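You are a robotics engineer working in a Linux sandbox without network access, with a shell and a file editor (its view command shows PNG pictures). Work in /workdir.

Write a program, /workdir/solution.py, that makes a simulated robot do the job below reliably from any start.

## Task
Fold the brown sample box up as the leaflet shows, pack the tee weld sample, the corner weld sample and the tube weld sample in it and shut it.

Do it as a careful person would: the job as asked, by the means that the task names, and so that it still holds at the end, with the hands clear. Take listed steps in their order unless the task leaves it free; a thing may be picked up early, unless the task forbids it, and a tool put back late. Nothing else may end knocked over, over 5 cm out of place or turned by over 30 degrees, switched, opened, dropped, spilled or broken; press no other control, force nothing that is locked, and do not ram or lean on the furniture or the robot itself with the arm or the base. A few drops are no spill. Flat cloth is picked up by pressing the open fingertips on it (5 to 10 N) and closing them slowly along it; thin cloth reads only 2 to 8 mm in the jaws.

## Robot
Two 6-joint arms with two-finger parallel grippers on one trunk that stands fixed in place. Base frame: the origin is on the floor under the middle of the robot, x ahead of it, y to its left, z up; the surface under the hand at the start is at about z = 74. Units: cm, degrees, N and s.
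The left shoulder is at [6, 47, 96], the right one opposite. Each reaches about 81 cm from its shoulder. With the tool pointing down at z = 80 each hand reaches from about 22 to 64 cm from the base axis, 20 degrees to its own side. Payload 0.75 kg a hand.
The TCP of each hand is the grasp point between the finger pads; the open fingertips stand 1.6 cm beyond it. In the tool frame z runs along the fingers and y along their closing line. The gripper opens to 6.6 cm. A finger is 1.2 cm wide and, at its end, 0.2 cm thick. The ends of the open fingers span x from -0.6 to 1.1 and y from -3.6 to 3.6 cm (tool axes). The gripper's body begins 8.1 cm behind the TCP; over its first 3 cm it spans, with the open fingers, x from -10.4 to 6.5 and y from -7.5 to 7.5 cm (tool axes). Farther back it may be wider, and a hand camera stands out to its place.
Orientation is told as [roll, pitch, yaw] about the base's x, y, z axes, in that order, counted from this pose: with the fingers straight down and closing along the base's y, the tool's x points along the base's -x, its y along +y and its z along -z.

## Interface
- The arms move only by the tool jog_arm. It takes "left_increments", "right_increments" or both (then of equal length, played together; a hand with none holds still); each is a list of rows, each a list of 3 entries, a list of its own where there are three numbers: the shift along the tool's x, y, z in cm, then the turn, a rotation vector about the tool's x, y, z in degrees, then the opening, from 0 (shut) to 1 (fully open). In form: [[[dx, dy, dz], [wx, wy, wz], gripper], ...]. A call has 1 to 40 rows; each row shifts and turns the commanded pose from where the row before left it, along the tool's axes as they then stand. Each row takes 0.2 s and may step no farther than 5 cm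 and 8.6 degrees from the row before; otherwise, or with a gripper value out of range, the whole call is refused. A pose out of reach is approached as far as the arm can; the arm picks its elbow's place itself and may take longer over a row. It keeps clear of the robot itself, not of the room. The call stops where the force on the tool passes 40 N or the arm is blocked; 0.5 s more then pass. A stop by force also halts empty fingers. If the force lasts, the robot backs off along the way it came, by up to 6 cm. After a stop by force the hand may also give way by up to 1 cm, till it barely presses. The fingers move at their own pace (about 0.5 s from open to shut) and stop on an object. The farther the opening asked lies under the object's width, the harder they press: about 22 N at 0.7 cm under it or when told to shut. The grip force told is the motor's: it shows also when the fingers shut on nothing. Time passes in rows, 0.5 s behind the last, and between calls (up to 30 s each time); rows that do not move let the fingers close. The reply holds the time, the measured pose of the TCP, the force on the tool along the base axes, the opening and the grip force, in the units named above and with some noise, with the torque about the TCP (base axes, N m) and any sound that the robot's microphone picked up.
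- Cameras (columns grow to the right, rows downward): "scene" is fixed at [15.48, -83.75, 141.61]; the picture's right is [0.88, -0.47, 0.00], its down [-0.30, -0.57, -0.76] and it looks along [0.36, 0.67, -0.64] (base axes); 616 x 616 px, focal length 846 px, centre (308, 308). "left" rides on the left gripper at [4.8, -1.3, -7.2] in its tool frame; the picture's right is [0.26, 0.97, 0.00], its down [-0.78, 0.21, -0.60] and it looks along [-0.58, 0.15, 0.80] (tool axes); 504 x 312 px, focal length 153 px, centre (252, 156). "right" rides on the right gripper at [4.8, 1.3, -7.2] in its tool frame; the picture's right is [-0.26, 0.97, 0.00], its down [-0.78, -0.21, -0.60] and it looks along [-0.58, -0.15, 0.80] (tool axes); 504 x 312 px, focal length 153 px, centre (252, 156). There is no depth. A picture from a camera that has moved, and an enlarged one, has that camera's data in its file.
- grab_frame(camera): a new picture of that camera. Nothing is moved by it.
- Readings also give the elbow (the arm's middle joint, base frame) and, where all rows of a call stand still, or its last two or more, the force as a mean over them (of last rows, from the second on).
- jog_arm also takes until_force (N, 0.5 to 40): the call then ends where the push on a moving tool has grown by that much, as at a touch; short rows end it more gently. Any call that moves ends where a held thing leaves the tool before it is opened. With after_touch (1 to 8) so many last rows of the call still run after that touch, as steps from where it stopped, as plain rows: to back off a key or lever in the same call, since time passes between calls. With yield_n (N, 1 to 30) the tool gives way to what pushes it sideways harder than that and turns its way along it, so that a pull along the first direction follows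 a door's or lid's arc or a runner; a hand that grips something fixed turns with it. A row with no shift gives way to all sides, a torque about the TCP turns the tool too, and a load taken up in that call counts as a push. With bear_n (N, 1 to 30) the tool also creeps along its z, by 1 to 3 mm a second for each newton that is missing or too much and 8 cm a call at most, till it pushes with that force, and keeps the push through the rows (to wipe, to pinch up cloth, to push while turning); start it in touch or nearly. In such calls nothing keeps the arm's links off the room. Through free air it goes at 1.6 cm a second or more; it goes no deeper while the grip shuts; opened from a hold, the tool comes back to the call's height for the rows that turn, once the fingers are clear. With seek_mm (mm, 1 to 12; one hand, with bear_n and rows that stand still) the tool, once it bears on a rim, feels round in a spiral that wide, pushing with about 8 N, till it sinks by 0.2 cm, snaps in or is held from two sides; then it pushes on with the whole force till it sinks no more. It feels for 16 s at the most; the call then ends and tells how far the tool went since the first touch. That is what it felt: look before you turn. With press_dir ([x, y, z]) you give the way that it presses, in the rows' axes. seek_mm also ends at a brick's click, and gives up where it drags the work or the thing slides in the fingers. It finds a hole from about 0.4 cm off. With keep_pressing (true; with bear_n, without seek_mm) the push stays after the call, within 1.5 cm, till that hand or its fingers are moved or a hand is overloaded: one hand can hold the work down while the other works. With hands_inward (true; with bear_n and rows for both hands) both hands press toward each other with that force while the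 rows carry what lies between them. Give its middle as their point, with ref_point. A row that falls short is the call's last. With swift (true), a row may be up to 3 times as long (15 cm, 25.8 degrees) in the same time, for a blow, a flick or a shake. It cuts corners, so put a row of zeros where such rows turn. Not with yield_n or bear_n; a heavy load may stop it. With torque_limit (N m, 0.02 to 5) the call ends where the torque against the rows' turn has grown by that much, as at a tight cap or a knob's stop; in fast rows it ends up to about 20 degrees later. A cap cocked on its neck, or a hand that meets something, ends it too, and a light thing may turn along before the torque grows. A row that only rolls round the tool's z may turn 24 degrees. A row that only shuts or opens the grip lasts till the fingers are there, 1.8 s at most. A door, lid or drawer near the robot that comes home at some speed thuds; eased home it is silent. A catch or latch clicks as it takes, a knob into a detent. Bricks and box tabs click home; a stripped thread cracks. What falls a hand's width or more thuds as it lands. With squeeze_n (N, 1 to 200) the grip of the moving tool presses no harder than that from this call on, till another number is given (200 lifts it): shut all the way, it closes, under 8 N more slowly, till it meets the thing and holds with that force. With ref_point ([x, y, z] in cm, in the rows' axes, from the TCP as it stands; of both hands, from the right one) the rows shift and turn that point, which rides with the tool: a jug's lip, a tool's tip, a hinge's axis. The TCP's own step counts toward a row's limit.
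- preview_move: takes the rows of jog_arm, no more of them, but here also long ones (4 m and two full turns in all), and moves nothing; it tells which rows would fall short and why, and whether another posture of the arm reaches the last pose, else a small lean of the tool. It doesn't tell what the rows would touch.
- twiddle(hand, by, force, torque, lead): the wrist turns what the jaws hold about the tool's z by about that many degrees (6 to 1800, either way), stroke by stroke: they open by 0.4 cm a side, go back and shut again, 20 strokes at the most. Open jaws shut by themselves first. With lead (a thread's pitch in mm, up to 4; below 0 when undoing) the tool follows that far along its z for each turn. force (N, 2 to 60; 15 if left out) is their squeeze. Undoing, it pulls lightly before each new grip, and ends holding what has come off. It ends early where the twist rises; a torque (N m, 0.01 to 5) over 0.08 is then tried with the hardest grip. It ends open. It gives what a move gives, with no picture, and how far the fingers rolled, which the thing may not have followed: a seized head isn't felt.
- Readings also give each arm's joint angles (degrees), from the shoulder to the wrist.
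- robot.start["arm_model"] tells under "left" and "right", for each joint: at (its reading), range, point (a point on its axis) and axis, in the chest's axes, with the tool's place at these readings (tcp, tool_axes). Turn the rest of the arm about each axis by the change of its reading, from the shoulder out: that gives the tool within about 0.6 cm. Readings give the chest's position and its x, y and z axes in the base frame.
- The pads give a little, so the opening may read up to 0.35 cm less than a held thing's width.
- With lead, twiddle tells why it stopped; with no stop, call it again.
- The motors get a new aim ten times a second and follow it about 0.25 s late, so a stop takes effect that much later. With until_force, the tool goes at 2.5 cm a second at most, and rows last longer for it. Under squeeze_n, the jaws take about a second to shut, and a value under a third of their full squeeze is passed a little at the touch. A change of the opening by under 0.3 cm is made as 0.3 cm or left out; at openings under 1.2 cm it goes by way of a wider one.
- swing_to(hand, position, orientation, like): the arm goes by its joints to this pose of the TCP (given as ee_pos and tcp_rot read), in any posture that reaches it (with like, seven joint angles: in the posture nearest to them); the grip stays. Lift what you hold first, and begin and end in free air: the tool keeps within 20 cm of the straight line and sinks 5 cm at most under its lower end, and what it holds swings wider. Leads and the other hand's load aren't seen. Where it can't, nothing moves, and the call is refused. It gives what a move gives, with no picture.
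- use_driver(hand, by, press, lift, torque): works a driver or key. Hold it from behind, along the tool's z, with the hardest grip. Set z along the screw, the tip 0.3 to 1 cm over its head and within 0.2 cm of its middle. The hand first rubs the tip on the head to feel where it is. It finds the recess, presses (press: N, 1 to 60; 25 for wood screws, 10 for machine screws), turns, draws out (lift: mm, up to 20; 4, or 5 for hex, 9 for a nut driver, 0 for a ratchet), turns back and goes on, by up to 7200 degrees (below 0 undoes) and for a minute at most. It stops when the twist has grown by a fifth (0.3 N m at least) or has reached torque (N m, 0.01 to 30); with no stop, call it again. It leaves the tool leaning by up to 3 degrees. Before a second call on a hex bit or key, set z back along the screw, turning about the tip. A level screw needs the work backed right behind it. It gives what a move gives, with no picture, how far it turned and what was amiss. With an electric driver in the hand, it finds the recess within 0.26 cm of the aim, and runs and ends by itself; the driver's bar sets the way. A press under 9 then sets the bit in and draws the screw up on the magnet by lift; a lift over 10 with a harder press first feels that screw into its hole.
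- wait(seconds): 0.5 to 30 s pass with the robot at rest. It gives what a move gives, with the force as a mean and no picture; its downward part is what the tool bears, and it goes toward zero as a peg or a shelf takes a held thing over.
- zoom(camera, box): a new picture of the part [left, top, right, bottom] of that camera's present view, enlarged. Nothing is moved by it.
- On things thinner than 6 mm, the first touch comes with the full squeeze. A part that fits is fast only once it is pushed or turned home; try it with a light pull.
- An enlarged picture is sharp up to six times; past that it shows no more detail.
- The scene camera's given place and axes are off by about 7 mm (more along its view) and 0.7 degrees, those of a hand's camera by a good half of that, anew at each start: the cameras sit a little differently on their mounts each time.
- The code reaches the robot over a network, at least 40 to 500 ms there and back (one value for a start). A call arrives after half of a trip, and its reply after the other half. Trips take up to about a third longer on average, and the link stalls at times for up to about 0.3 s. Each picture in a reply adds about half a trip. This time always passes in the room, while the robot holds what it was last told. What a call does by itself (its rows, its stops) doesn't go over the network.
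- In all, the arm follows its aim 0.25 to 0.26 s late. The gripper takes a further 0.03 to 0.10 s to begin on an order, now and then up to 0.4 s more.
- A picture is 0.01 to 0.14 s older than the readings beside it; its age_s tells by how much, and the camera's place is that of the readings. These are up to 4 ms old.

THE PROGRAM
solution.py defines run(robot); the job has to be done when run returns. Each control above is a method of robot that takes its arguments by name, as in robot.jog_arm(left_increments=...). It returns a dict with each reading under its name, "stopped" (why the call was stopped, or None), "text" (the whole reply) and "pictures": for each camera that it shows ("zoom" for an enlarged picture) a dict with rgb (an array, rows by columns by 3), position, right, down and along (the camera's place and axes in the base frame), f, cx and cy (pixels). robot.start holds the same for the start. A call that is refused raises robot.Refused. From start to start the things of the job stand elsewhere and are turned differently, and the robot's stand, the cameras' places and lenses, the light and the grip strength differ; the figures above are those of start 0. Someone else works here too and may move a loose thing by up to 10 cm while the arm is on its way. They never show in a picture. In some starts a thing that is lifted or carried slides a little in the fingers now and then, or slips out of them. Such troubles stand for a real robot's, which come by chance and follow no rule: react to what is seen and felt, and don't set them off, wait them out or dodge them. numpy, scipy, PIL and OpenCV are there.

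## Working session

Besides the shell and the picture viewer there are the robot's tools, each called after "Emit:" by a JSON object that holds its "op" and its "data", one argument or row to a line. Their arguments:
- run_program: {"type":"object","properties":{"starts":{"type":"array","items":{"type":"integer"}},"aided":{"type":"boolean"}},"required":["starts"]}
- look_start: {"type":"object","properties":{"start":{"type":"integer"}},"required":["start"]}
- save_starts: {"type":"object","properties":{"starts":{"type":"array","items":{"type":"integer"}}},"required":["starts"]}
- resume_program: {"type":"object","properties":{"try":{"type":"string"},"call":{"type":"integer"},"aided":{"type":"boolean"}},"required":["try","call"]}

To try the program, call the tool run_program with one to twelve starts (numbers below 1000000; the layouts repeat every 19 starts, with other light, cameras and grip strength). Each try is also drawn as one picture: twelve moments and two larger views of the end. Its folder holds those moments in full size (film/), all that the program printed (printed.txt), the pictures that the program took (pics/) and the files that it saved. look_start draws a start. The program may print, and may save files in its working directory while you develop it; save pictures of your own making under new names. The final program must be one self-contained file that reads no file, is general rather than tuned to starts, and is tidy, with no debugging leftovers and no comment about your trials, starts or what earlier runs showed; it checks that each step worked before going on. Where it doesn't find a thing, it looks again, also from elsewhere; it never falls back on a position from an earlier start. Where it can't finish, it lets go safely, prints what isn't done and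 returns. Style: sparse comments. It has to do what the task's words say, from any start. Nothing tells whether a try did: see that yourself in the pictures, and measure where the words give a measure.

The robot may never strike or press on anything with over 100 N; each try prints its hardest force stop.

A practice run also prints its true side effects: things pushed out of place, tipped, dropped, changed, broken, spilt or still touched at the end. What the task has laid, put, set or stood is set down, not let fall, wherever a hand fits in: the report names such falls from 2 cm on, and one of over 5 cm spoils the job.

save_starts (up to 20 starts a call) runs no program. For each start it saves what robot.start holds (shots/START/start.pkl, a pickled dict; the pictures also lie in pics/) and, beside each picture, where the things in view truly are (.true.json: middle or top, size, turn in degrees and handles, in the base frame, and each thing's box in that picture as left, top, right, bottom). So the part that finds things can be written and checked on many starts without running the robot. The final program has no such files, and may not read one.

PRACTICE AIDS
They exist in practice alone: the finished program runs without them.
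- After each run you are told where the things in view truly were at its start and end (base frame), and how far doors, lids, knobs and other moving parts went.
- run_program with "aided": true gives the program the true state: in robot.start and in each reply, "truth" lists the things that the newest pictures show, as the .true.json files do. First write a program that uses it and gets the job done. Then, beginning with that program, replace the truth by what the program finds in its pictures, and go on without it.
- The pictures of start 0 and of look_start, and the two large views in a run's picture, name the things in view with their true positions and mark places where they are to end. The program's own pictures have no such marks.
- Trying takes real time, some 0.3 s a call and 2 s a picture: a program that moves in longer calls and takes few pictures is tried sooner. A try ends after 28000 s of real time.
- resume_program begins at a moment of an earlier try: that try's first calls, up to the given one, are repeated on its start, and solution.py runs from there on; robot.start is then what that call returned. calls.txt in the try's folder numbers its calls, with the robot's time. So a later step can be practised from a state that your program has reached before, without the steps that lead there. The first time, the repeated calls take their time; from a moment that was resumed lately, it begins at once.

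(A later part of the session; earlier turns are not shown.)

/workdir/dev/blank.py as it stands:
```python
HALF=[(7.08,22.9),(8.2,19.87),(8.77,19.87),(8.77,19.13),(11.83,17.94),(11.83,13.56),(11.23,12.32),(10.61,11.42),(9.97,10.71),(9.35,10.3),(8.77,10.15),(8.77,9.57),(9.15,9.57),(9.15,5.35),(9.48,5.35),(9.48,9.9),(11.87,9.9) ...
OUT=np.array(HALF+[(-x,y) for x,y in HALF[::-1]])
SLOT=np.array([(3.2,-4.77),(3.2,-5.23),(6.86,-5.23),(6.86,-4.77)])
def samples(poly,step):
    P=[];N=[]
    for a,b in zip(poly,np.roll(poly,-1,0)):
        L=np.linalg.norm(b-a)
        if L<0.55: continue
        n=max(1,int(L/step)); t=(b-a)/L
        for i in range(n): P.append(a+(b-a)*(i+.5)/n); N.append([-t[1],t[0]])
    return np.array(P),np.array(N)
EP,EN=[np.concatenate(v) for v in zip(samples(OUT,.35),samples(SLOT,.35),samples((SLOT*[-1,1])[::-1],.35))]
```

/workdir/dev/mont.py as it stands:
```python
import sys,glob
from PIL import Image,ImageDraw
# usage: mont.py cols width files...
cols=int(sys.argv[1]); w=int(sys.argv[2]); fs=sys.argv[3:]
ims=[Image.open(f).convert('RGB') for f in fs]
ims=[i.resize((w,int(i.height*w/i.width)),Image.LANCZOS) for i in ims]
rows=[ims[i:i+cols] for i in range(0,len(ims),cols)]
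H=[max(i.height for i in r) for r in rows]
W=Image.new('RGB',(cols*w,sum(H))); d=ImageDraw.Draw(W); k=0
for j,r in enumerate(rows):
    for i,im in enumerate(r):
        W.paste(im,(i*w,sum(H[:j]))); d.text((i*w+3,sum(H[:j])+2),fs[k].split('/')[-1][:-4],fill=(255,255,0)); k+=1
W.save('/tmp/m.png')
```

```bash
cd /workdir; mkdir -p src
cat > src/a_math.py <<'E'
import numpy as np
import cv2
from scipy.ndimage import distance_transform_edt, map_coordinates
from scipy.optimize import least_squares
from scipy.spatial.transform import Rotation

HANDS = ('left', 'right')
UP = np.array([0., 0., 1.])


def vec(*a):
    return np.array(a, float)


def unit(v):
    v = np.asarray(v, float)
    return v / np.linalg.norm(v)


def sin(deg):
    return np.sin(np.radians(deg))


def cos(deg):
    return np.cos(np.radians(deg))


def turn(deg):
    return cv2.Rodrigues(np.radians(np.asarray(deg, float)))[0]


def turn_of(R):
    return np.degrees(Rotation.from_matrix(R).as_rotvec())


def wrap(deg):
    return (deg + 180) % 360 - 180


def rx(deg):
    c, s = cos(deg), sin(deg)
    return np.array([[1, 0, 0], [0, c, -s], [0, s, c]])


def ry(deg):
    c, s = cos(deg), sin(deg)
    return np.array([[c, 0, s], [0, 1, 0], [-s, 0, c]])


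def rz(deg):
    c, s = cos(deg), sin(deg)
    return np.array([[c, -s, 0], [s, c, 0], [0, 0, 1]])


def axes(z, y):
    z = unit(z)
    y = unit(y - z * np.dot(y, z))
    return np.stack([np.cross(y, z), y, z], 1)


class Trouble(Exception):
    pass


E
cat > src/b_arm.py <<'E'
# ---------------------------------------------------------------- arms

DOWN = np.diag([-1., 1., -1.])
UPPER, UPPER_BEND, FORE, WRIST = 30.59, 11.23, 30.0, 19.98
TIP = vec(0.45, 0, 1.61)
SPAN = 6.6
FRICTION = vec(0.26, 0.63, 0.45, 0.15, 0.14, 0.26)
LIMITS = np.array([[-170, 170], [-100, 67], [5, 174], [-170, 170], [-101, 122], [-170, 170]])


class Arm:
    """Kinematics and state of one arm. Poses are those of the middle of the fingertips."""

    def __init__(self, name, reading):
        self.name = name
        self.side = 1 if name == 'left' else -1
        self.shoulder = np.add(reading['chest position'], reading['arm_model'][name]['point'][1])
        self.offset = np.zeros(6)
        self.sag = np.zeros(6)
        self.heading = np.zeros(6)
        self.read(reading)
        self.cmd = self.told
        self.grip = min(1., self.gap / SPAN)
        self.goal = self.pose()

    def read(self, r):
        a, s = r[self.name + '_joint angles'], -self.side
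        rough = vec(s * a[0], a[1], a[3], s * a[4], a[5], s * a[6])
        R = Rotation.from_euler('xyz', r[self.name + '_tcp_rot'], degrees=True).as_matrix() @ DOWN
        self.told = (vec(*r[self.name + '_ee_pos']), R)
        fine = self.ik(self.told[0] + R @ TIP, R, rough)
        self.q = fine if fine is not None and np.abs(fine - rough).max() < 0.4 else rough
        self.gap = r[self.name + '_finger_gap']
        self.force = vec(*r[self.name + '_wrist_force'])

    def chain(self, q):
        A = rz(q[0])
        elbow = self.shoulder + A @ ry(q[1] + UPPER_BEND)[:, 2] * UPPER
        F = A @ ry(q[1] + q[2] - 90)
        return elbow, elbow + F[:, 0] * FORE, F @ rx(q[3]) @ ry(q[4]) @ rx(q[5]) @ ry(90)

    def fk(self, q):
        _, wrist, R = self.chain(q)
        return wrist + R @ (TIP + [0, 0, WRIST]), R

    def ik(self, p, R, near):
        d = p - R @ (TIP + [0, 0, WRIST]) - self.shoulder
        r, far = np.hypot(d[0], d[1]), np.linalg.norm(d)
        if not 8 < far < UPPER + FORE - 0.1:
            return None
        waist = np.degrees(np.arctan2(d[1], d[0]))
        upper = np.degrees(np.arctan2(r, d[2]) - np.arccos((UPPER**2 + far**2 - FORE**2) / (2 * UPPER * far)))
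        bend = 180 - np.degrees(np.arccos((UPPER**2 + FORE**2 - far**2) / (2 * UPPER * FORE)))
        M = (rz(waist) @ ry(upper + bend - 90)).T @ R @ ry(-90)
        options = []
        for s in (1, -1):
            w = np.degrees([np.arctan2(s * M[1, 0], -s * M[2, 0]), s * np.arccos(np.clip(M[0, 0], -1, 1)),
                            np.arctan2(s * M[0, 1], s * M[0, 2])])
            options.append(np.r_[waist, upper - UPPER_BEND, bend + UPPER_BEND, near[3:] + wrap(w - near[3:])])
        return min(options, key=lambda q: np.abs(q - near).sum())

    def pose(self):
        return self.fk(self.q + self.offset)

    def rows(self, path):
        """Rows that lead through the poses, with joint friction and sag made up for."""
        q, out = self.q, []
        for p, R, grip in path:
            want = self.ik(p, R, q + self.offset)
            if want is None:
                raise Trouble('the %s hand cannot reach %s' % (self.name, np.round(p)))
            want = want - self.offset
            self.heading = np.clip(self.heading + (want - q) / 0.06, -1, 1)
            q = want
            P, Q = self.fk(q + self.sag + FRICTION * self.heading)
            P = P - Q @ TIP
            out.append([(self.cmd[1].T @ (P - self.cmd[0])).tolist(), turn_of(self.cmd[1].T @ Q).tolist(), float(grip)])
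            self.cmd, self.goal, self.grip = (P, Q), (p, R), grip
        return out

    def lag(self):
        q = self.ik(self.cmd[0] + self.cmd[1] @ TIP, self.cmd[1], self.q)
        return np.zeros(6) if q is None else q - self.q

    def learn_sag(self, before):
        moved = (np.abs(self.q - before) > 1.0) & (np.abs(self.heading) > 0.99)
        self.sag += 0.4 * moved * np.clip(self.lag() - FRICTION * self.heading - self.sag, -1.5, 1.5)


class Rig:
    def __init__(self, robot):
        self.robot = robot
        self.arms = {h: Arm(h, robot.start) for h in HANDS}
        self.reply = robot.start

    def __getitem__(self, hand):
        return self.arms[hand]

    def take(self, reply):
        self.reply = reply
        for arm in self.arms.values():
            arm.read(reply)

    def move(self, ways, step=1.5, spin=6., free=False, rest=0, **options):
        """Moves the hands together through their waypoints (p, R, opening); None keeps a value."""
        last = {h: (*self[h].goal, self[h].grip) for h in ways}
        paths = {h: [] for h in ways}
        for k in range(max(map(len, ways.values()))):
            ends, n = {}, 1
            for h, way in ways.items():
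                point = tuple(way[k]) if k < len(way) else ()
                ends[h] = [old if new is None else new for old, new in zip(last[h], (point + (None,) * 3))]
                n = max(n, int(np.ceil(max(np.linalg.norm(ends[h][0] - last[h][0]) / step,
                                           np.linalg.norm(turn_of(last[h][1].T @ ends[h][1])) / spin))))
            for h, (P, Q, G) in ends.items():
                p, R, g = last[h]
                w = turn_of(R.T @ Q)
                paths[h] += [(p + (P - p) * t, R @ turn(w * t), g + (G - g) * t) for t in np.arange(1, n + 1) / n]
                last[h] = (P, Q, G)
        return self.play({h: path + path[-1:] * rest for h, path in paths.items()}, free, **options)

    def play(self, paths, free=False, **options):
        for i in range(0, max(map(len, paths.values())), 40):
            before = {h: self[h].q for h in paths}
            rows = {h + '_increments': self[h].rows(path[i:i + 40]) for h, path in paths.items()}
            self.take(self.robot.jog_arm(**rows, **options))
            if self.reply['stopped']:
                note('stopped:', self.reply['stopped'])
                return False
            if free:
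                for h in paths:
                    self[h].learn_sag(before[h])
        return True

    def settle(self, hands, within=0.12):
        for _ in range(3):
            off = [h for h in hands if np.linalg.norm(self[h].pose()[0] - self[h].goal[0]) > within]
            if not off:
                break
            for h in off:
                arm = self[h]
                miss = arm.ik(*arm.goal, arm.q + arm.offset) - arm.offset - arm.q
                arm.sag += 0.5 * np.clip(miss, -0.6, 0.6) * (miss * arm.heading > 0)
            self.move({h: [()] for h in off})


E
cat > dev/dbg.py <<'E'
import pickle, json, time
np.set_printoptions(precision=2,suppress=True,linewidth=200)
_log=open('log.txt','w')
def note(*a):
    _log.write(' '.join(str(round(float(x),2)) if isinstance(x,(float,np.floating)) else str(x) for x in a)+'\n'); _log.flush()
def proj(c,P):
    d=np.asarray(P,float)-c['position']; z=d@c['along']
    return np.stack([c['cx']+c['f']*(d@c['right'])/z, c['cy']+c['f']*(d@c['down'])/z],-1)
def tparse(r):
    t=r.get('truth',[]); t=t['things'] if isinstance(t,dict) else t
    return {x['name'].replace('brown sample box ','').replace('brown sample box','box'):x for x in t}
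SHORT={'left side':'ls','right side':'rs','left front ear':'lfe','right front ear':'rfe','left back ear':'lbe','right back ear':'rbe','front wall':'fw','wall top':'wt','inner wall':'iw','back wall':'bw','lid':'lid','left lid wing':'lw','right lid wing':'rw','lid flap':'fl'}
def angs(T): return ' '.join(f"{s}={T[k]['now']:.0f}" for k,s in SHORT.items() if k in T and abs(T[k]['now'])>.5)+(f" box={T['box']['centre']} yaw {T['box']['yaw']} tilt {T['box']['tilt']}" if 'box' in T else '')
PC={'left side':(-11.1,0),'right side':(11.1,0),'back wall':(0,7.62),'front wall':(0,-7.61),'inner wall':(0,-12.16),'wall top':(0,-9.9),'lid':(0,14.73),'box':(0,0),'left back ear':(-11.1,7.55),'right back ear':(11.1,7.55),'left front ear':(-11.1,-7.74),'right front ear':(11.1,-7.74),'left lid wing':(-10.09,15),'right lid wing':(10.09,15),'lid flap':(0,21.39)}
PV={'left side':(-9.15,0),'right side':(9.15,0),'back wall':(0,5.65),'front wall':(0,-5.65)}
def truepose(T):
    A=[(PV[k],T[k]['pivot']) for k in PV if k in T]+[(PC[k],T[k]['centre']) for k in PC if k in T and T[k]['centre'][2]<74.25]
    a=np.array([complex(*x[0]) for x in A]); b=np.array([complex(*x[1][:2]) for x in A])
    w=np.angle(((b-b.mean())*np.conj(a-a.mean())).sum()) if len(A)>1 else np.radians(T['box']['yaw']); o=b.mean()-a.mean()*np.exp(1j*w)
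    return np.array([o.real,o.imag,74.]),rz(np.degrees(w))
_scene={}
def snap(robot,P,half,tag=''):
    c=_scene['c']; u,v=proj(c,P); s=half*c['f']/((np.array(P)-c['position'])@c['along'])
    s=min(s,307); u=np.clip(u,s,616-s); v=np.clip(v,s,616-s)
    T=tparse(robot.zoom(camera='scene',box=[int(u-s),int(v-s),int(u+s),int(v+s)])); note('SNAP',tag,angs(T)); return T
OFF={7:{'left':[-1.43,-1.06,1.67,1.71,-3.06,0.91],'right':[1.79,-0.22,0.21,-3.48,-1.58,-0.9]},16:{'left':[-0.66,0.14,0.06,2.34,0.14,4.99],'right':[0.21,-0.79,1.05,1.17,-2.34,3.71]}}
class X:
    def __init__(s,robot,st):
        s.robot=robot; s.rig=Rig(robot); _scene['c']=robot.start['pictures']['scene']
        for h in HANDS: s.rig[h].offset=vec(*OFF[st][h]); s.rig[h].goal=s.rig[h].pose()
        s.o,s.B=truepose(tparse(robot.start))
    def W(s,*p): return s.o+s.B@vec(*p)
    def tip(s,h): return s.B.T@(s.rig[h].pose()[0]-s.o)
    def go(s,L=None,R=None,**kw):
        ways={}
        for h,w in (('left',L),('right',R)):
            if w is not None:
                w=w if isinstance(w,list) else [w]
                ways[h]=[(None if p[0] is None else s.W(*p[0]),None if len(p)<2 or p[1] is None else s.B@p[1],None if len(p)<3 else p[2]) for p in w]
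        ok=s.rig.move(ways,**kw)
        note('  ',*[f"{h[0]} {s.tip(h)} want {s.B.T@(s.rig[h].goal[0]-s.o)} F {s.B.T@s.rig[h].force} g {s.rig[h].gap}" for h in ways],s.rig.reply['text'].split('\n')[-1] if 'chest axes' not in s.rig.reply['text'].split('\n')[-1] else '')
        return ok
    def snap(s,p=(0,0,2),half=16,tag='',upd=False):
        T=snap(s.robot,s.W(*p),half,tag)
        if upd and 'box' in T: s.o,s.B=truepose(T)
        return T
def lean(a,b=0,yaw=0):
    "box frame; tool z tipped by a towards +X, by b towards +Y; yaw 0: closing along X, small camera towards -Y"
    return rx(b)@ry(-a)@rz(yaw)@axes(vec(0,0,-1),vec(-1,0,0))
E
cat > dev/e6.py <<'E'
def run(robot):
    x=X(robot,16)
    x.go(L=((-4,0,6),lean(35),0),R=((15,0,6),lean(-40),0),free=True,step=3)
    x.go(L=((-4,0,2),),R=((14.2,0,2),),free=True); x.rig.settle(HANDS)
    x.go(L=((-4,0,-0.3),),R=((14.2,0,0.0),),step=.5)
    x.snap((12,0,1),5); robot.grab_frame(camera='right')
    for X_ in (13.6,13.2,12.8):
        x.go(R=((X_,0,0.0),),step=.3)
    x.snap((12,0,1),5); robot.grab_frame(camera='right')
    for a in range(5,150,10):
        r=3.5
        x.go(R=((9.15+r*cos(a),0,0.15+r*sin(a)),),step=.3)
        if a%20==5 or a==15: x.snap((10,0,2),6,a)
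    x.go(R=((12,0,8),)); x.snap((10,0,2),6)
    robot.wait(seconds=20); x.snap()
E
cat > dev/mk.sh <<'E'
#!/bin/sh
cd /workdir; cat src/a_math.py src/b_arm.py dev/dbg.py "$@" > solution.py; python3 -m py_compile solution.py
E
cat > dev/last.sh <<'E'
#!/bin/sh
# last.sh cols width [glob] : show log of newest run and montage its pictures
cd /workdir; d=$(ls -dt runs/* | head -1); echo $d; cat $d/log.txt | cut -c1-220; tail -5 $d/printed.txt; python3 dev/mont.py $1 $2 $(ls $d/pics/*.png | grep -v /000_ | grep -E "${3:-.}" | tail -${4:-30})
E
chmod +x dev/*.sh; dev/mk.sh dev/e6.py
```

```text
(no output)
```

Emit:
{"op": "run_program", "data": {
  "starts": [16],
  "aided": true
}}

```text
start 16: the program ran to its end; ended at 53 s after 41 calls; force stops 0; side effects: lab box is still touched; picture: runs/010_start16/film.png
truly, at the start (base frame, cm): brown sample box middle [34.3, 2.6, 74.1], turned -97.0 degrees; tee weld sample middle [59.3, 14.1, 75.0], turned 152.0 degrees; brown sample box inside top [34.4, 2.6, 74.3], turned -97.0 degrees; corner weld sample middle [28.6, 19.8, 75.0], turned -7.0 degrees; tube weld sample middle [36.2, -28.5, 75.0], turned 78.0 degrees; brown sample box right side middle [33.0, -8.4, 74.1], turned to 0.0 degrees (shut 90.0, open 0.0); brown sample box right back ear middle [40.5, -9.3, 74.1], turned to 0.0 degrees (shut 90.0, open 0.0); brown sample box right front ear middle [25.3, -7.5, 74.1], turned to -0.0 degrees (shut 90.0, open 0.0); brown sample box right lid wing middle [48.0, -9.2, 74.1], turned to 0.0 degrees (shut 90.0, open 0.0); brown sample box back wall middle [41.8, 1.7, 74.1], turned to -0.0 degrees (shut 90.0, open 0.0); brown sample box front wall middle [26.7, 3.5, 74.1], turned to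 -0.0 degrees (shut 90.0, open 0.0); brown sample box wall top middle [24.4, 3.7, 74.1], turned to -0.0 degrees (shut 90.0, open 0.0); brown sample box inner wall middle [22.2, 4.0, 74.1], turned to -0.0 degrees (shut 90.0, open 0.0); brown sample box lid middle [48.9, 0.9, 74.1], turned to -0.0 degrees (shut 90.0, open 0.0); brown sample box left front ear middle [27.8, 14.5, 74.1], turned to -0.0 degrees (shut 90.0, open 0.0); brown sample box left side middle [35.5, 13.6, 74.1], turned to 0.0 degrees (shut 90.0, open 0.0)
truly, at the end (base frame, cm): brown sample box middle [34.7, 2.4, 74.1], turned -97.0 degrees; tee weld sample middle [59.3, 14.1, 75.0], turned 152.0 degrees; brown sample box inside top [34.9, 2.4, 74.3], turned -97.0 degrees; corner weld sample middle [28.6, 19.8, 75.0], turned -7.0 degrees; tube weld sample middle [36.2, -28.5, 75.0], turned 78.0 degrees; brown sample box left side middle [36.0, 13.5, 74.2], turned to 0.1 degrees (shut 90.0, open 0.0); brown sample box back wall middle [42.3, 1.5, 74.1], turned to 0.0 degrees (shut 90.0, open 0.0); brown sample box right side middle [33.4, -8.6, 74.1], turned to 0.0 degrees (shut 90.0, open 0.0); brown sample box left back ear middle [43.5, 12.6, 74.2], turned to 0.0 degrees (shut 90.0, open 0.0); brown sample box front wall middle [27.1, 3.3, 74.1], turned to 0.0 degrees (shut 90.0, open 0.0); brown sample box left front ear middle [28.3, 14.4, 74.2], turned to -0.0 degrees (shut 90.0, open 0.0); brown sample box wall top middle [24.9, 3.6, 74.2], turned to -0.0 degrees (shut 90.0, open 0.0); brown sample box right front ear middle [25.7, -7.7, 74.2], turned to 0.0 degrees (shut 90.0, open 0.0); brown sample box right back ear middle [40.9, -9.5, 74.2], turned to 0.1 degrees (shut 90.0, open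 0.0); brown sample box inner wall middle [22.6, 3.9, 74.2], turned to -0.0 degrees (shut 90.0, open 0.0); brown sample box lid middle [49.3, 0.7, 74.2], turned to -0.0 degrees (shut 90.0, open 0.0)
truly, parts that move: brown sample box right side turns from 90 (shut) to 0 (open) degrees: 0 at the start, 0 to 0 on the way, 0 at the end; brown sample box right back ear turns from 90 (shut) to 0 (open) degrees: 0 at the start, 0 to 0.1 on the way, 0.1 at the end; brown sample box right front ear turns from 90 (shut) to 0 (open) degrees: -0 at the start, -0 to -0 on the way, 0 at the end; brown sample box right lid wing turns from 90 (shut) to 0 (open) degrees: 0 at the start, 0 to 0 on the way, 0 at the end; brown sample box back wall turns from 90 (shut) to 0 (open) degrees: -0 at the start, -0 to -0 on the way, 0 at the end; brown sample box front wall turns from 90 (shut) to 0 (open) degrees: -0 at the start, -0 to -0 on the way, 0 at the end; brown sample box wall top turns from 90 (shut) to 0 (open) degrees: -0 at the start, -0 to -0 on the way, -0 at the end; brown sample box inner wall turns from 90 (shut) to 0 (open) degrees: -0 at the start, -0 to -0 on the way, -0 at the end
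```

```bash
cd /workdir; dev/last.sh 5 340
```

```text
runs/010_start16
   l [-4.26  0.    6.12] want [-4. -0.  6.] F [-5.29 -7.36  2.6 ] g 0.0 r [14.93  0.13  5.94] want [15. -0.  6.] F [-1.75  1.21  3.4 ] g 0.0 
   l [-3.95 -0.04  1.75] want [-4. -0.  2.] F [-5.46 -5.87  4.9 ] g 0.0 r [14.08  0.09  2.04] want [14.2  0.   2. ] F [ 4.86 -2.86  4.2 ] g 0.0 
   l [-3.75  0.13  0.31] want [-4.  -0.  -0.3] F [-5.88 -8.33  9.9 ] g 0.0 r [14.11  0.03  0.12] want [14.2  0.   0. ] F [ 3.5  -4.13  5.5 ] g 0.0 
SNAP   box=[34.3, 2.5, 74.1] yaw -97.0 tilt 0
   r [14.08  0.06  0.11] want [13.6 -0.   0. ] F [20.11 -9.35 17.1 ] g 0.0 
   r [13.96  0.14  0.1 ] want [13.2  0.   0. ] F [22.9  -9.13 18.3 ] g 0.0 
   r [13.45  0.44  0.1 ] want [12.8  0.   0. ] F [18.48 -6.62 15.9 ] g 0.0 
SNAP   box=[34.4, 2.4, 74.1] yaw -97.0 tilt 0
   r [13.21  0.46  0.1 ] want [12.64 -0.    0.46] F [ 7.89 -0.3  -7.1 ] g 0.0 
SNAP 5  box=[34.6, 2.6, 74.1] yaw -97.0 tilt 0
   r [12.47  0.01  1.01] want [12.53  0.    1.06] F [ 0.47 -0.55 -7.4 ] g 0.0 
SNAP 15  box=[34.6, 2.6, 74.1] yaw -97.0 tilt 0
   r [12.24 -0.08  1.67] want [12.32  0.    1.63] F [ 1.83 -0.19 -6.4 ] g 0.0 
SNAP 25  box=[34.6, 2.6, 74.1] yaw -97.0 tilt 0
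   r [11.95  0.06  2.16] want [12.02  0.    2.16] F [ 0.83 -0.21 -7.4 ] g 0.0 
   r [11.67 -0.06  2.43] want [11.62  0.    2.62] F [ 2.01  0.03 -6.3 ] g 0.0 
SNAP 45  box=[34.6, 2.5, 74.1] yaw -97.0 tilt 0
   r [11.23 -0.09  2.98] want [11.16  0.    3.02] F [ 1.18 -0.67 -7.4 ] g 0.0 
   r [10.72 -0.    3.35] want [10.63 -0.    3.32] F [ 2.79 -0.58 -5.4 ] g 0.0 
SNAP 65  box=[34.6, 2.5, 74.1] yaw -97.0 tilt 0
   r [10.1   0.07  3.43] want [10.06  0.    3.53] F [ 5.95 -5.35  3.8 ] g 0.0 
   r [ 9.58 -0.05  3.5 ] want [ 9.46 -0.    3.64] F [ 7.19 -4.71  4.3 ] g 0.0 
SNAP 85  box=[34.6, 2.5, 74.1] yaw -97.0 tilt 0
   r [ 8.96 -0.05  3.63] want [8.84 0.   3.64] F [ 7.58 -4.66  2.9 ] g 0.0 
   r [ 8.38 -0.13  3.53] want [8.24 0.   3.53] F [ 7.67 -4.55  3.9 ] g 0.0 
SNAP 105  box=[34.7, 2.5, 74.1] yaw -97.0 tilt 0
   r [ 7.76 -0.14  3.27] want [ 7.67 -0.    3.32] F [ 7.41 -3.98  3.4 ] g 0.0 
   r [ 7.24 -0.13  2.78] want [7.14 0.   3.02] F [ 6.26 -3.61  4.8 ] g 0.0 
SNAP 125  box=[34.7, 2.5, 74.1] yaw -97.0 tilt 0
   r [ 6.77 -0.09  2.47] want [ 6.68 -0.    2.62] F [ 7.57 -3.66  4.5 ] g 0.0 
   r [ 6.42 -0.1   2.06] want [6.28 0.   2.16] F [ 6.5  -3.07  5.1 ] g 0.0 
SNAP 145  box=[34.7, 2.5, 74.1] yaw -97.0 tilt 0
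   r [12.24 -0.08  8.05] want [12. -0.  8.] F [-7.41  5.79 -5.4 ] g 0.0 
SNAP   box=[34.7, 2.5, 74.1] yaw -97.0 tilt 0
SNAP   box=[34.7, 2.4, 74.1] yaw -97.0 tilt 0
```

View /tmp/m.png

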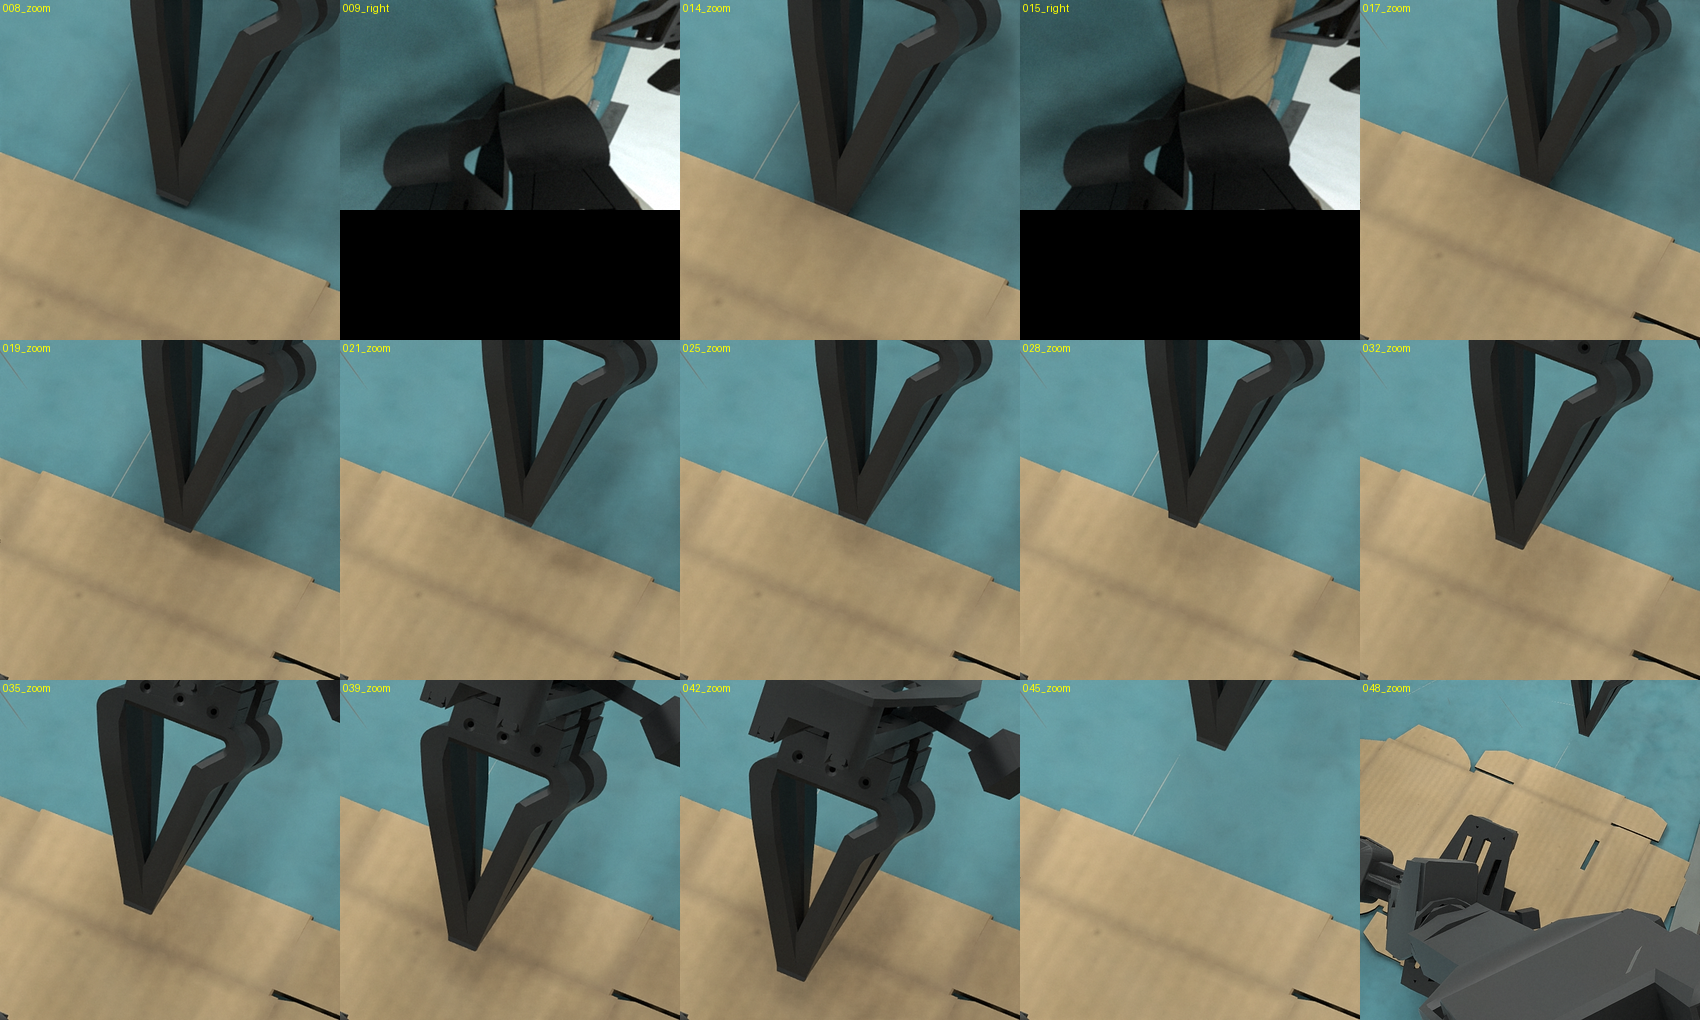

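```bash
cd /workdir; cat >> dev/dbg.py <<'E'
def fing(p,Q,s,gap=6.6):
    "tip-middle position that puts the inner corner of finger s (sign of tool y) at p"
    return tuple(vec(*p)-Q[:,1]*s*gap/2)
E
cat > dev/e7.py <<'E'
def run(robot):
    x=X(robot,16)
    x.go(L=((-4,0,6),lean(35),0),R=((13,0,8),lean(-20),1),free=True,step=3)
    x.go(L=((-4,0,2),),free=True); x.go(L=((-4,0,-0.7),),step=.5)
    for beta,mode in ((20,'arm'),(10,'grip'),(35,'arm'),(25,'grip')):
        Q=lean(-beta); F=lambda X_,z,gap=6.6: (fing((X_,0,z),Q,-1,gap),Q,gap/6.6)
        x.snap((12,0,1),5,'start',upd=True); h=0.2*sin(beta)
        x.go(R=[F(13.5,5),F(13.5,1.5)],free=True); x.rig.settle(['right'])
        x.go(R=F(13.4,h-0.05),step=.3)
        if mode=='arm':
            x.go(R=F(12.6,h+0.1),step=.2); gap=6.6
        else:
            gap=5.0; x.go(R=(None,None,gap/6.6),rest=3)
        x.snap((12,0,1),5,'push')
        for a in (5,10,20,30):
            r=3.4
            x.go(R=F(9.15+r*cos(a),0.15+r*sin(a),gap),step=.15)
            T=x.snap((12,0,1),5,a)
            if a==10 and T['right side']['now']<3: break
        else: break
        x.go(R=F(14,4))
    else: return
    for a in (45,60,75,90,105,120,135):
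        x.go(R=F(9.15+3.2*cos(a),0.15+3.2*sin(a),gap),step=.3); x.snap((10,0,2),6,a)
        if a in (60,90,135):
            x.go(R=F(9.15+3.2*cos(a-55),0.15+3.2*sin(a-55),gap),step=.3); x.snap((10,0,2),6,'back')
    robot.wait(seconds=20); x.snap()
E
dev/mk.sh dev/e7.py
```

```text
(no output)
```

Emit:
{"op": "run_program", "data": {
  "starts": [16],
  "aided": true
}}

```text
start 16: the program ran to its end; ended at 72 s after 53 calls; force stops 0; side effects: lab box is still touched; picture: runs/011_start16/film.png
truly, at the start (base frame, cm): brown sample box middle [34.3, 2.6, 74.1], turned -97.0 degrees; tee weld sample middle [59.3, 14.1, 75.0], turned 152.0 degrees; brown sample box inside top [34.4, 2.6, 74.3], turned -97.0 degrees; corner weld sample middle [28.6, 19.8, 75.0], turned -7.0 degrees; tube weld sample middle [36.2, -28.5, 75.0], turned 78.0 degrees; brown sample box right side middle [33.0, -8.4, 74.1], turned to 0.0 degrees (shut 90.0, open 0.0); brown sample box right back ear middle [40.5, -9.3, 74.1], turned to 0.0 degrees (shut 90.0, open 0.0); brown sample box right front ear middle [25.3, -7.5, 74.1], turned to -0.0 degrees (shut 90.0, open 0.0); brown sample box right lid wing middle [48.0, -9.2, 74.1], turned to 0.0 degrees (shut 90.0, open 0.0); brown sample box back wall middle [41.8, 1.7, 74.1], turned to -0.0 degrees (shut 90.0, open 0.0); brown sample box front wall middle [26.7, 3.5, 74.1], turned to -0.0 degrees (shut 90.0, open 0.0); brown sample box wall top middle [24.4, 3.7, 74.1], turned to -0.0 degrees (shut 90.0, open 0.0); brown sample box inner wall middle [22.2, 4.0, 74.1], turned to -0.0 degrees (shut 90.0, open 0.0); brown sample box lid middle [48.9, 0.9, 74.1], turned to -0.0 degrees (shut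 90.0, open 0.0); brown sample box left front ear middle [27.8, 14.5, 74.1], turned to -0.0 degrees (shut 90.0, open 0.0); brown sample box left side middle [35.5, 13.6, 74.1], turned to 0.0 degrees (shut 90.0, open 0.0)
truly, at the end (base frame, cm): brown sample box middle [34.9, 2.1, 74.1], turned -96.0 degrees; tee weld sample middle [59.3, 14.1, 75.0], turned 152.0 degrees; brown sample box inside top [35.1, 2.1, 74.3], turned -96.0 degrees; corner weld sample middle [28.6, 19.8, 75.0], turned -7.0 degrees; tube weld sample middle [36.2, -28.5, 75.0], turned 78.0 degrees; brown sample box right side middle [33.7, -8.9, 74.2], turned to 0.9 degrees (shut 90.0, open 0.0); brown sample box left side middle [36.2, 13.2, 74.2], turned to 0.2 degrees (shut 90.0, open 0.0); brown sample box back wall middle [42.5, 1.3, 74.1], turned to 0.1 degrees (shut 90.0, open 0.0); brown sample box left back ear middle [43.7, 12.3, 74.2], turned to 0.1 degrees (shut 90.0, open 0.0); brown sample box front wall middle [27.4, 3.0, 74.2], turned to 0.1 degrees (shut 90.0, open 0.0); brown sample box right back ear middle [41.2, -9.7, 74.2], turned to 0.3 degrees (shut 90.0, open 0.0); brown sample box right front ear middle [26.0, -8.1, 74.2], turned to 0.0 degrees (shut 90.0, open 0.0); brown sample box left front ear middle [28.5, 14.0, 74.2], turned to 0.1 degrees (shut 90.0, open 0.0); brown sample box wall top middle [25.1, 3.2, 74.2], turned to -0.0 degrees (shut 90.0, open 0.0); brown sample box inner wall middle [22.8, 3.5, 74.2], turned to -0.0 degrees (shut 90.0, open 0.0); brown sample box lid middle [49.6, 0.5, 74.2], turned to -0.1 degrees (shut 90.0, open 0.0)
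truly, parts that move: brown sample box right side turns from 90 (shut) to 0 (open) degrees: 0 at the start, 0 to 4.4 on the way, 0.9 at the end; brown sample box right back ear turns from 90 (shut) to 0 (open) degrees: 0 at the start, 0 to 0.3 on the way, 0.3 at the end; brown sample box right front ear turns from 90 (shut) to 0 (open) degrees: -0 at the start, -0 to -0 on the way, 0 at the end; brown sample box right lid wing turns from 90 (shut) to 0 (open) degrees: 0 at the start, 0 to 0 on the way, -0 at the end; brown sample box back wall turns from 90 (shut) to 0 (open) degrees: -0 at the start, -0 to 0.1 on the way, 0.1 at the end; brown sample box front wall turns from 90 (shut) to 0 (open) degrees: -0 at the start, -0 to 0.1 on the way, 0.1 at the end; brown sample box wall top turns from 90 (shut) to 0 (open) degrees: -0 at the start, -0 to -0 on the way, -0 at the end; brown sample box inner wall turns from 90 (shut) to 0 (open) degrees: -0 at the start, -0 to -0 on the way, -0 at the end
```

```bash
cd /workdir; dev/last.sh 6 280
```

```text
runs/011_start16
   l [-4.26  0.    6.12] want [-4. -0.  6.] F [-5.29 -7.36  2.6 ] g 0.0 r [13.03  0.13  7.88] want [13.  0.  8.] F [-1.8  0.8  3.7] g 6.61 
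   l [-3.95 -0.08  1.73] want [-4. -0.  2.] F [-5.34 -6.05  4.9 ] g 0.0 
   l [-3.45  0.42  0.29] want [-4.  -0.  -0.7] F [-7.67 -9.44 16.8 ] g 0.0 
SNAP start  box=[34.6, 2.2, 74.1] yaw -96.0 tilt 0
   r [10.4  -0.16  2.64] want [10.4  -0.    2.63] F [-1.29  0.76  3.3 ] g 6.61 
   r [10.14 -0.05  1.31] want [10.3  -0.    1.15] F [ 9.09 -4.7   8.2 ] g 6.61 
   r [9.98 0.03 1.27] want [9.5 0.  1.3] F [15.99 -7.84  8.2 ] g 6.61 
SNAP push  box=[34.6, 2.1, 74.1] yaw -96.0 tilt 0
   r [9.97 0.02 1.25] want [9.44 0.   1.57] F [ 5.02 -0.74 -5.7 ] g 6.61 
SNAP 5  box=[34.6, 2.1, 74.1] yaw -96.0 tilt 0
   r [9.96 0.03 1.3 ] want [ 9.4  -0.    1.87] F [ 5.98 -1.23 -6.9 ] g 6.61 
SNAP 10 rs=1 box=[34.6, 2.1, 74.1] yaw -96.0 tilt 0
   r [10.79 -0.2   4.9 ] want [10.9  -0.    5.13] F [-8.45  5.28 -5.8 ] g 6.61 
SNAP start  box=[34.7, 2.1, 74.1] yaw -96.0 tilt 0
   r [10.46 -0.33  1.69] want [10.25 -0.    2.07] F [ 7.46 -4.59  2.7 ] g 6.61 
   r [9.83 0.16 0.76] want [10.15  0.    0.56] F [ 9.24 -5.2   4.3 ] g 6.61 
   r [10.34  0.33  0.55] want [10.15  0.    0.56] F [3.27 1.37 5.5 ] g 5.07 
SNAP push  box=[34.8, 2.2, 74.1] yaw -96.0 tilt 0
   r [10.31  0.34  0.69] want [10.08 -0.    0.88] F [-2.97  4.9  -8.2 ] g 5.07 
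SNAP 5 rs=2 box=[34.9, 2.2, 74.1] yaw -96.0 tilt 0
   r [10.36  0.34  0.83] want [10.04  0.    1.17] F [-3.45  4.74 -8.3 ] g 5.04 
SNAP 10 rs=4 box=[34.9, 2.2, 74.1] yaw -96.0 tilt 0
   r [9.62 0.1  1.79] want [9.88 0.   1.75] F [ 0.1   0.92 -6.1 ] g 5.01 
SNAP 20 rs=1 box=[34.9, 2.2, 74.1] yaw -96.0 tilt 0
   r [9.47 0.1  2.27] want [ 9.63 -0.    2.28] F [ 0.47  0.25 -5.8 ] g 5.01 
SNAP 30 rs=1 box=[34.9, 2.2, 74.1] yaw -96.0 tilt 0
   r [8.73 0.18 3.09] want [8.95 0.   2.85] F [ 8.39 -4.79  3.  ] g 5.01 
SNAP 45 rs=1 box=[34.9, 2.2, 74.1] yaw -96.0 tilt 0
   r [8.1  0.12 3.55] want [8.29 0.   3.36] F [10.24 -4.28  1.9 ] g 5.01 
SNAP 60 rs=1 box=[34.9, 2.2, 74.1] yaw -96.0 tilt 0
   r [9.51 0.21 1.11] want [ 9.88 -0.    0.86] F [-2.1  -0.14  3.  ] g 5.01 
SNAP back rs=1 box=[34.9, 2.2, 74.1] yaw -96.0 tilt 0
   r [7.26 0.18 3.79] want [ 7.52 -0.    3.68] F [ 1.82 -1.   -5.2 ] g 5.01 
SNAP 75 rs=1 box=[34.9, 2.2, 74.1] yaw -96.0 tilt 0
   r [6.43 0.13 3.96] want [6.69 0.   3.78] F [10.23 -5.08  3.5 ] g 5.01 
SNAP 90 rs=1 box=[34.9, 2.2, 74.1] yaw -96.0 tilt 0
   r [9.08 0.17 2.43] want [9.31 0.   2.42] F [-10.31   4.87  -5.1 ] g 5.01 
SNAP back rs=1 box=[34.9, 2.2, 74.1] yaw -96.0 tilt 0
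   r [5.62 0.09 3.99] want [ 5.86 -0.    3.68] F [11.2  -5.58  2.5 ] g 5.01 
SNAP 105 rs=1 box=[34.9, 2.2, 74.1] yaw -96.0 tilt 0
   r [4.89 0.03 3.62] want [ 5.09 -0.    3.36] F [10.93 -5.01  2.  ] g 5.01 
SNAP 120 rs=1 box=[34.9, 2.2, 74.1] yaw -96.0 tilt 0
   r [4.2  0.11 3.11] want [ 4.43 -0.    2.85] F [11.36 -5.26  2.1 ] g 5.01 
SNAP 135 rs=1 box=[34.9, 2.1, 74.1] yaw -96.0 tilt 0
   r [ 7.02 -0.02  3.66] want [ 7.24 -0.    3.74] F [-11.87   6.21  -4.7 ] g 5.01 
SNAP back rs=1 box=[34.9, 2.1, 74.1] yaw -96.0 tilt 0
SNAP  rs=1 box=[34.9, 2.1, 74.1] yaw -96.0 tilt 0
```

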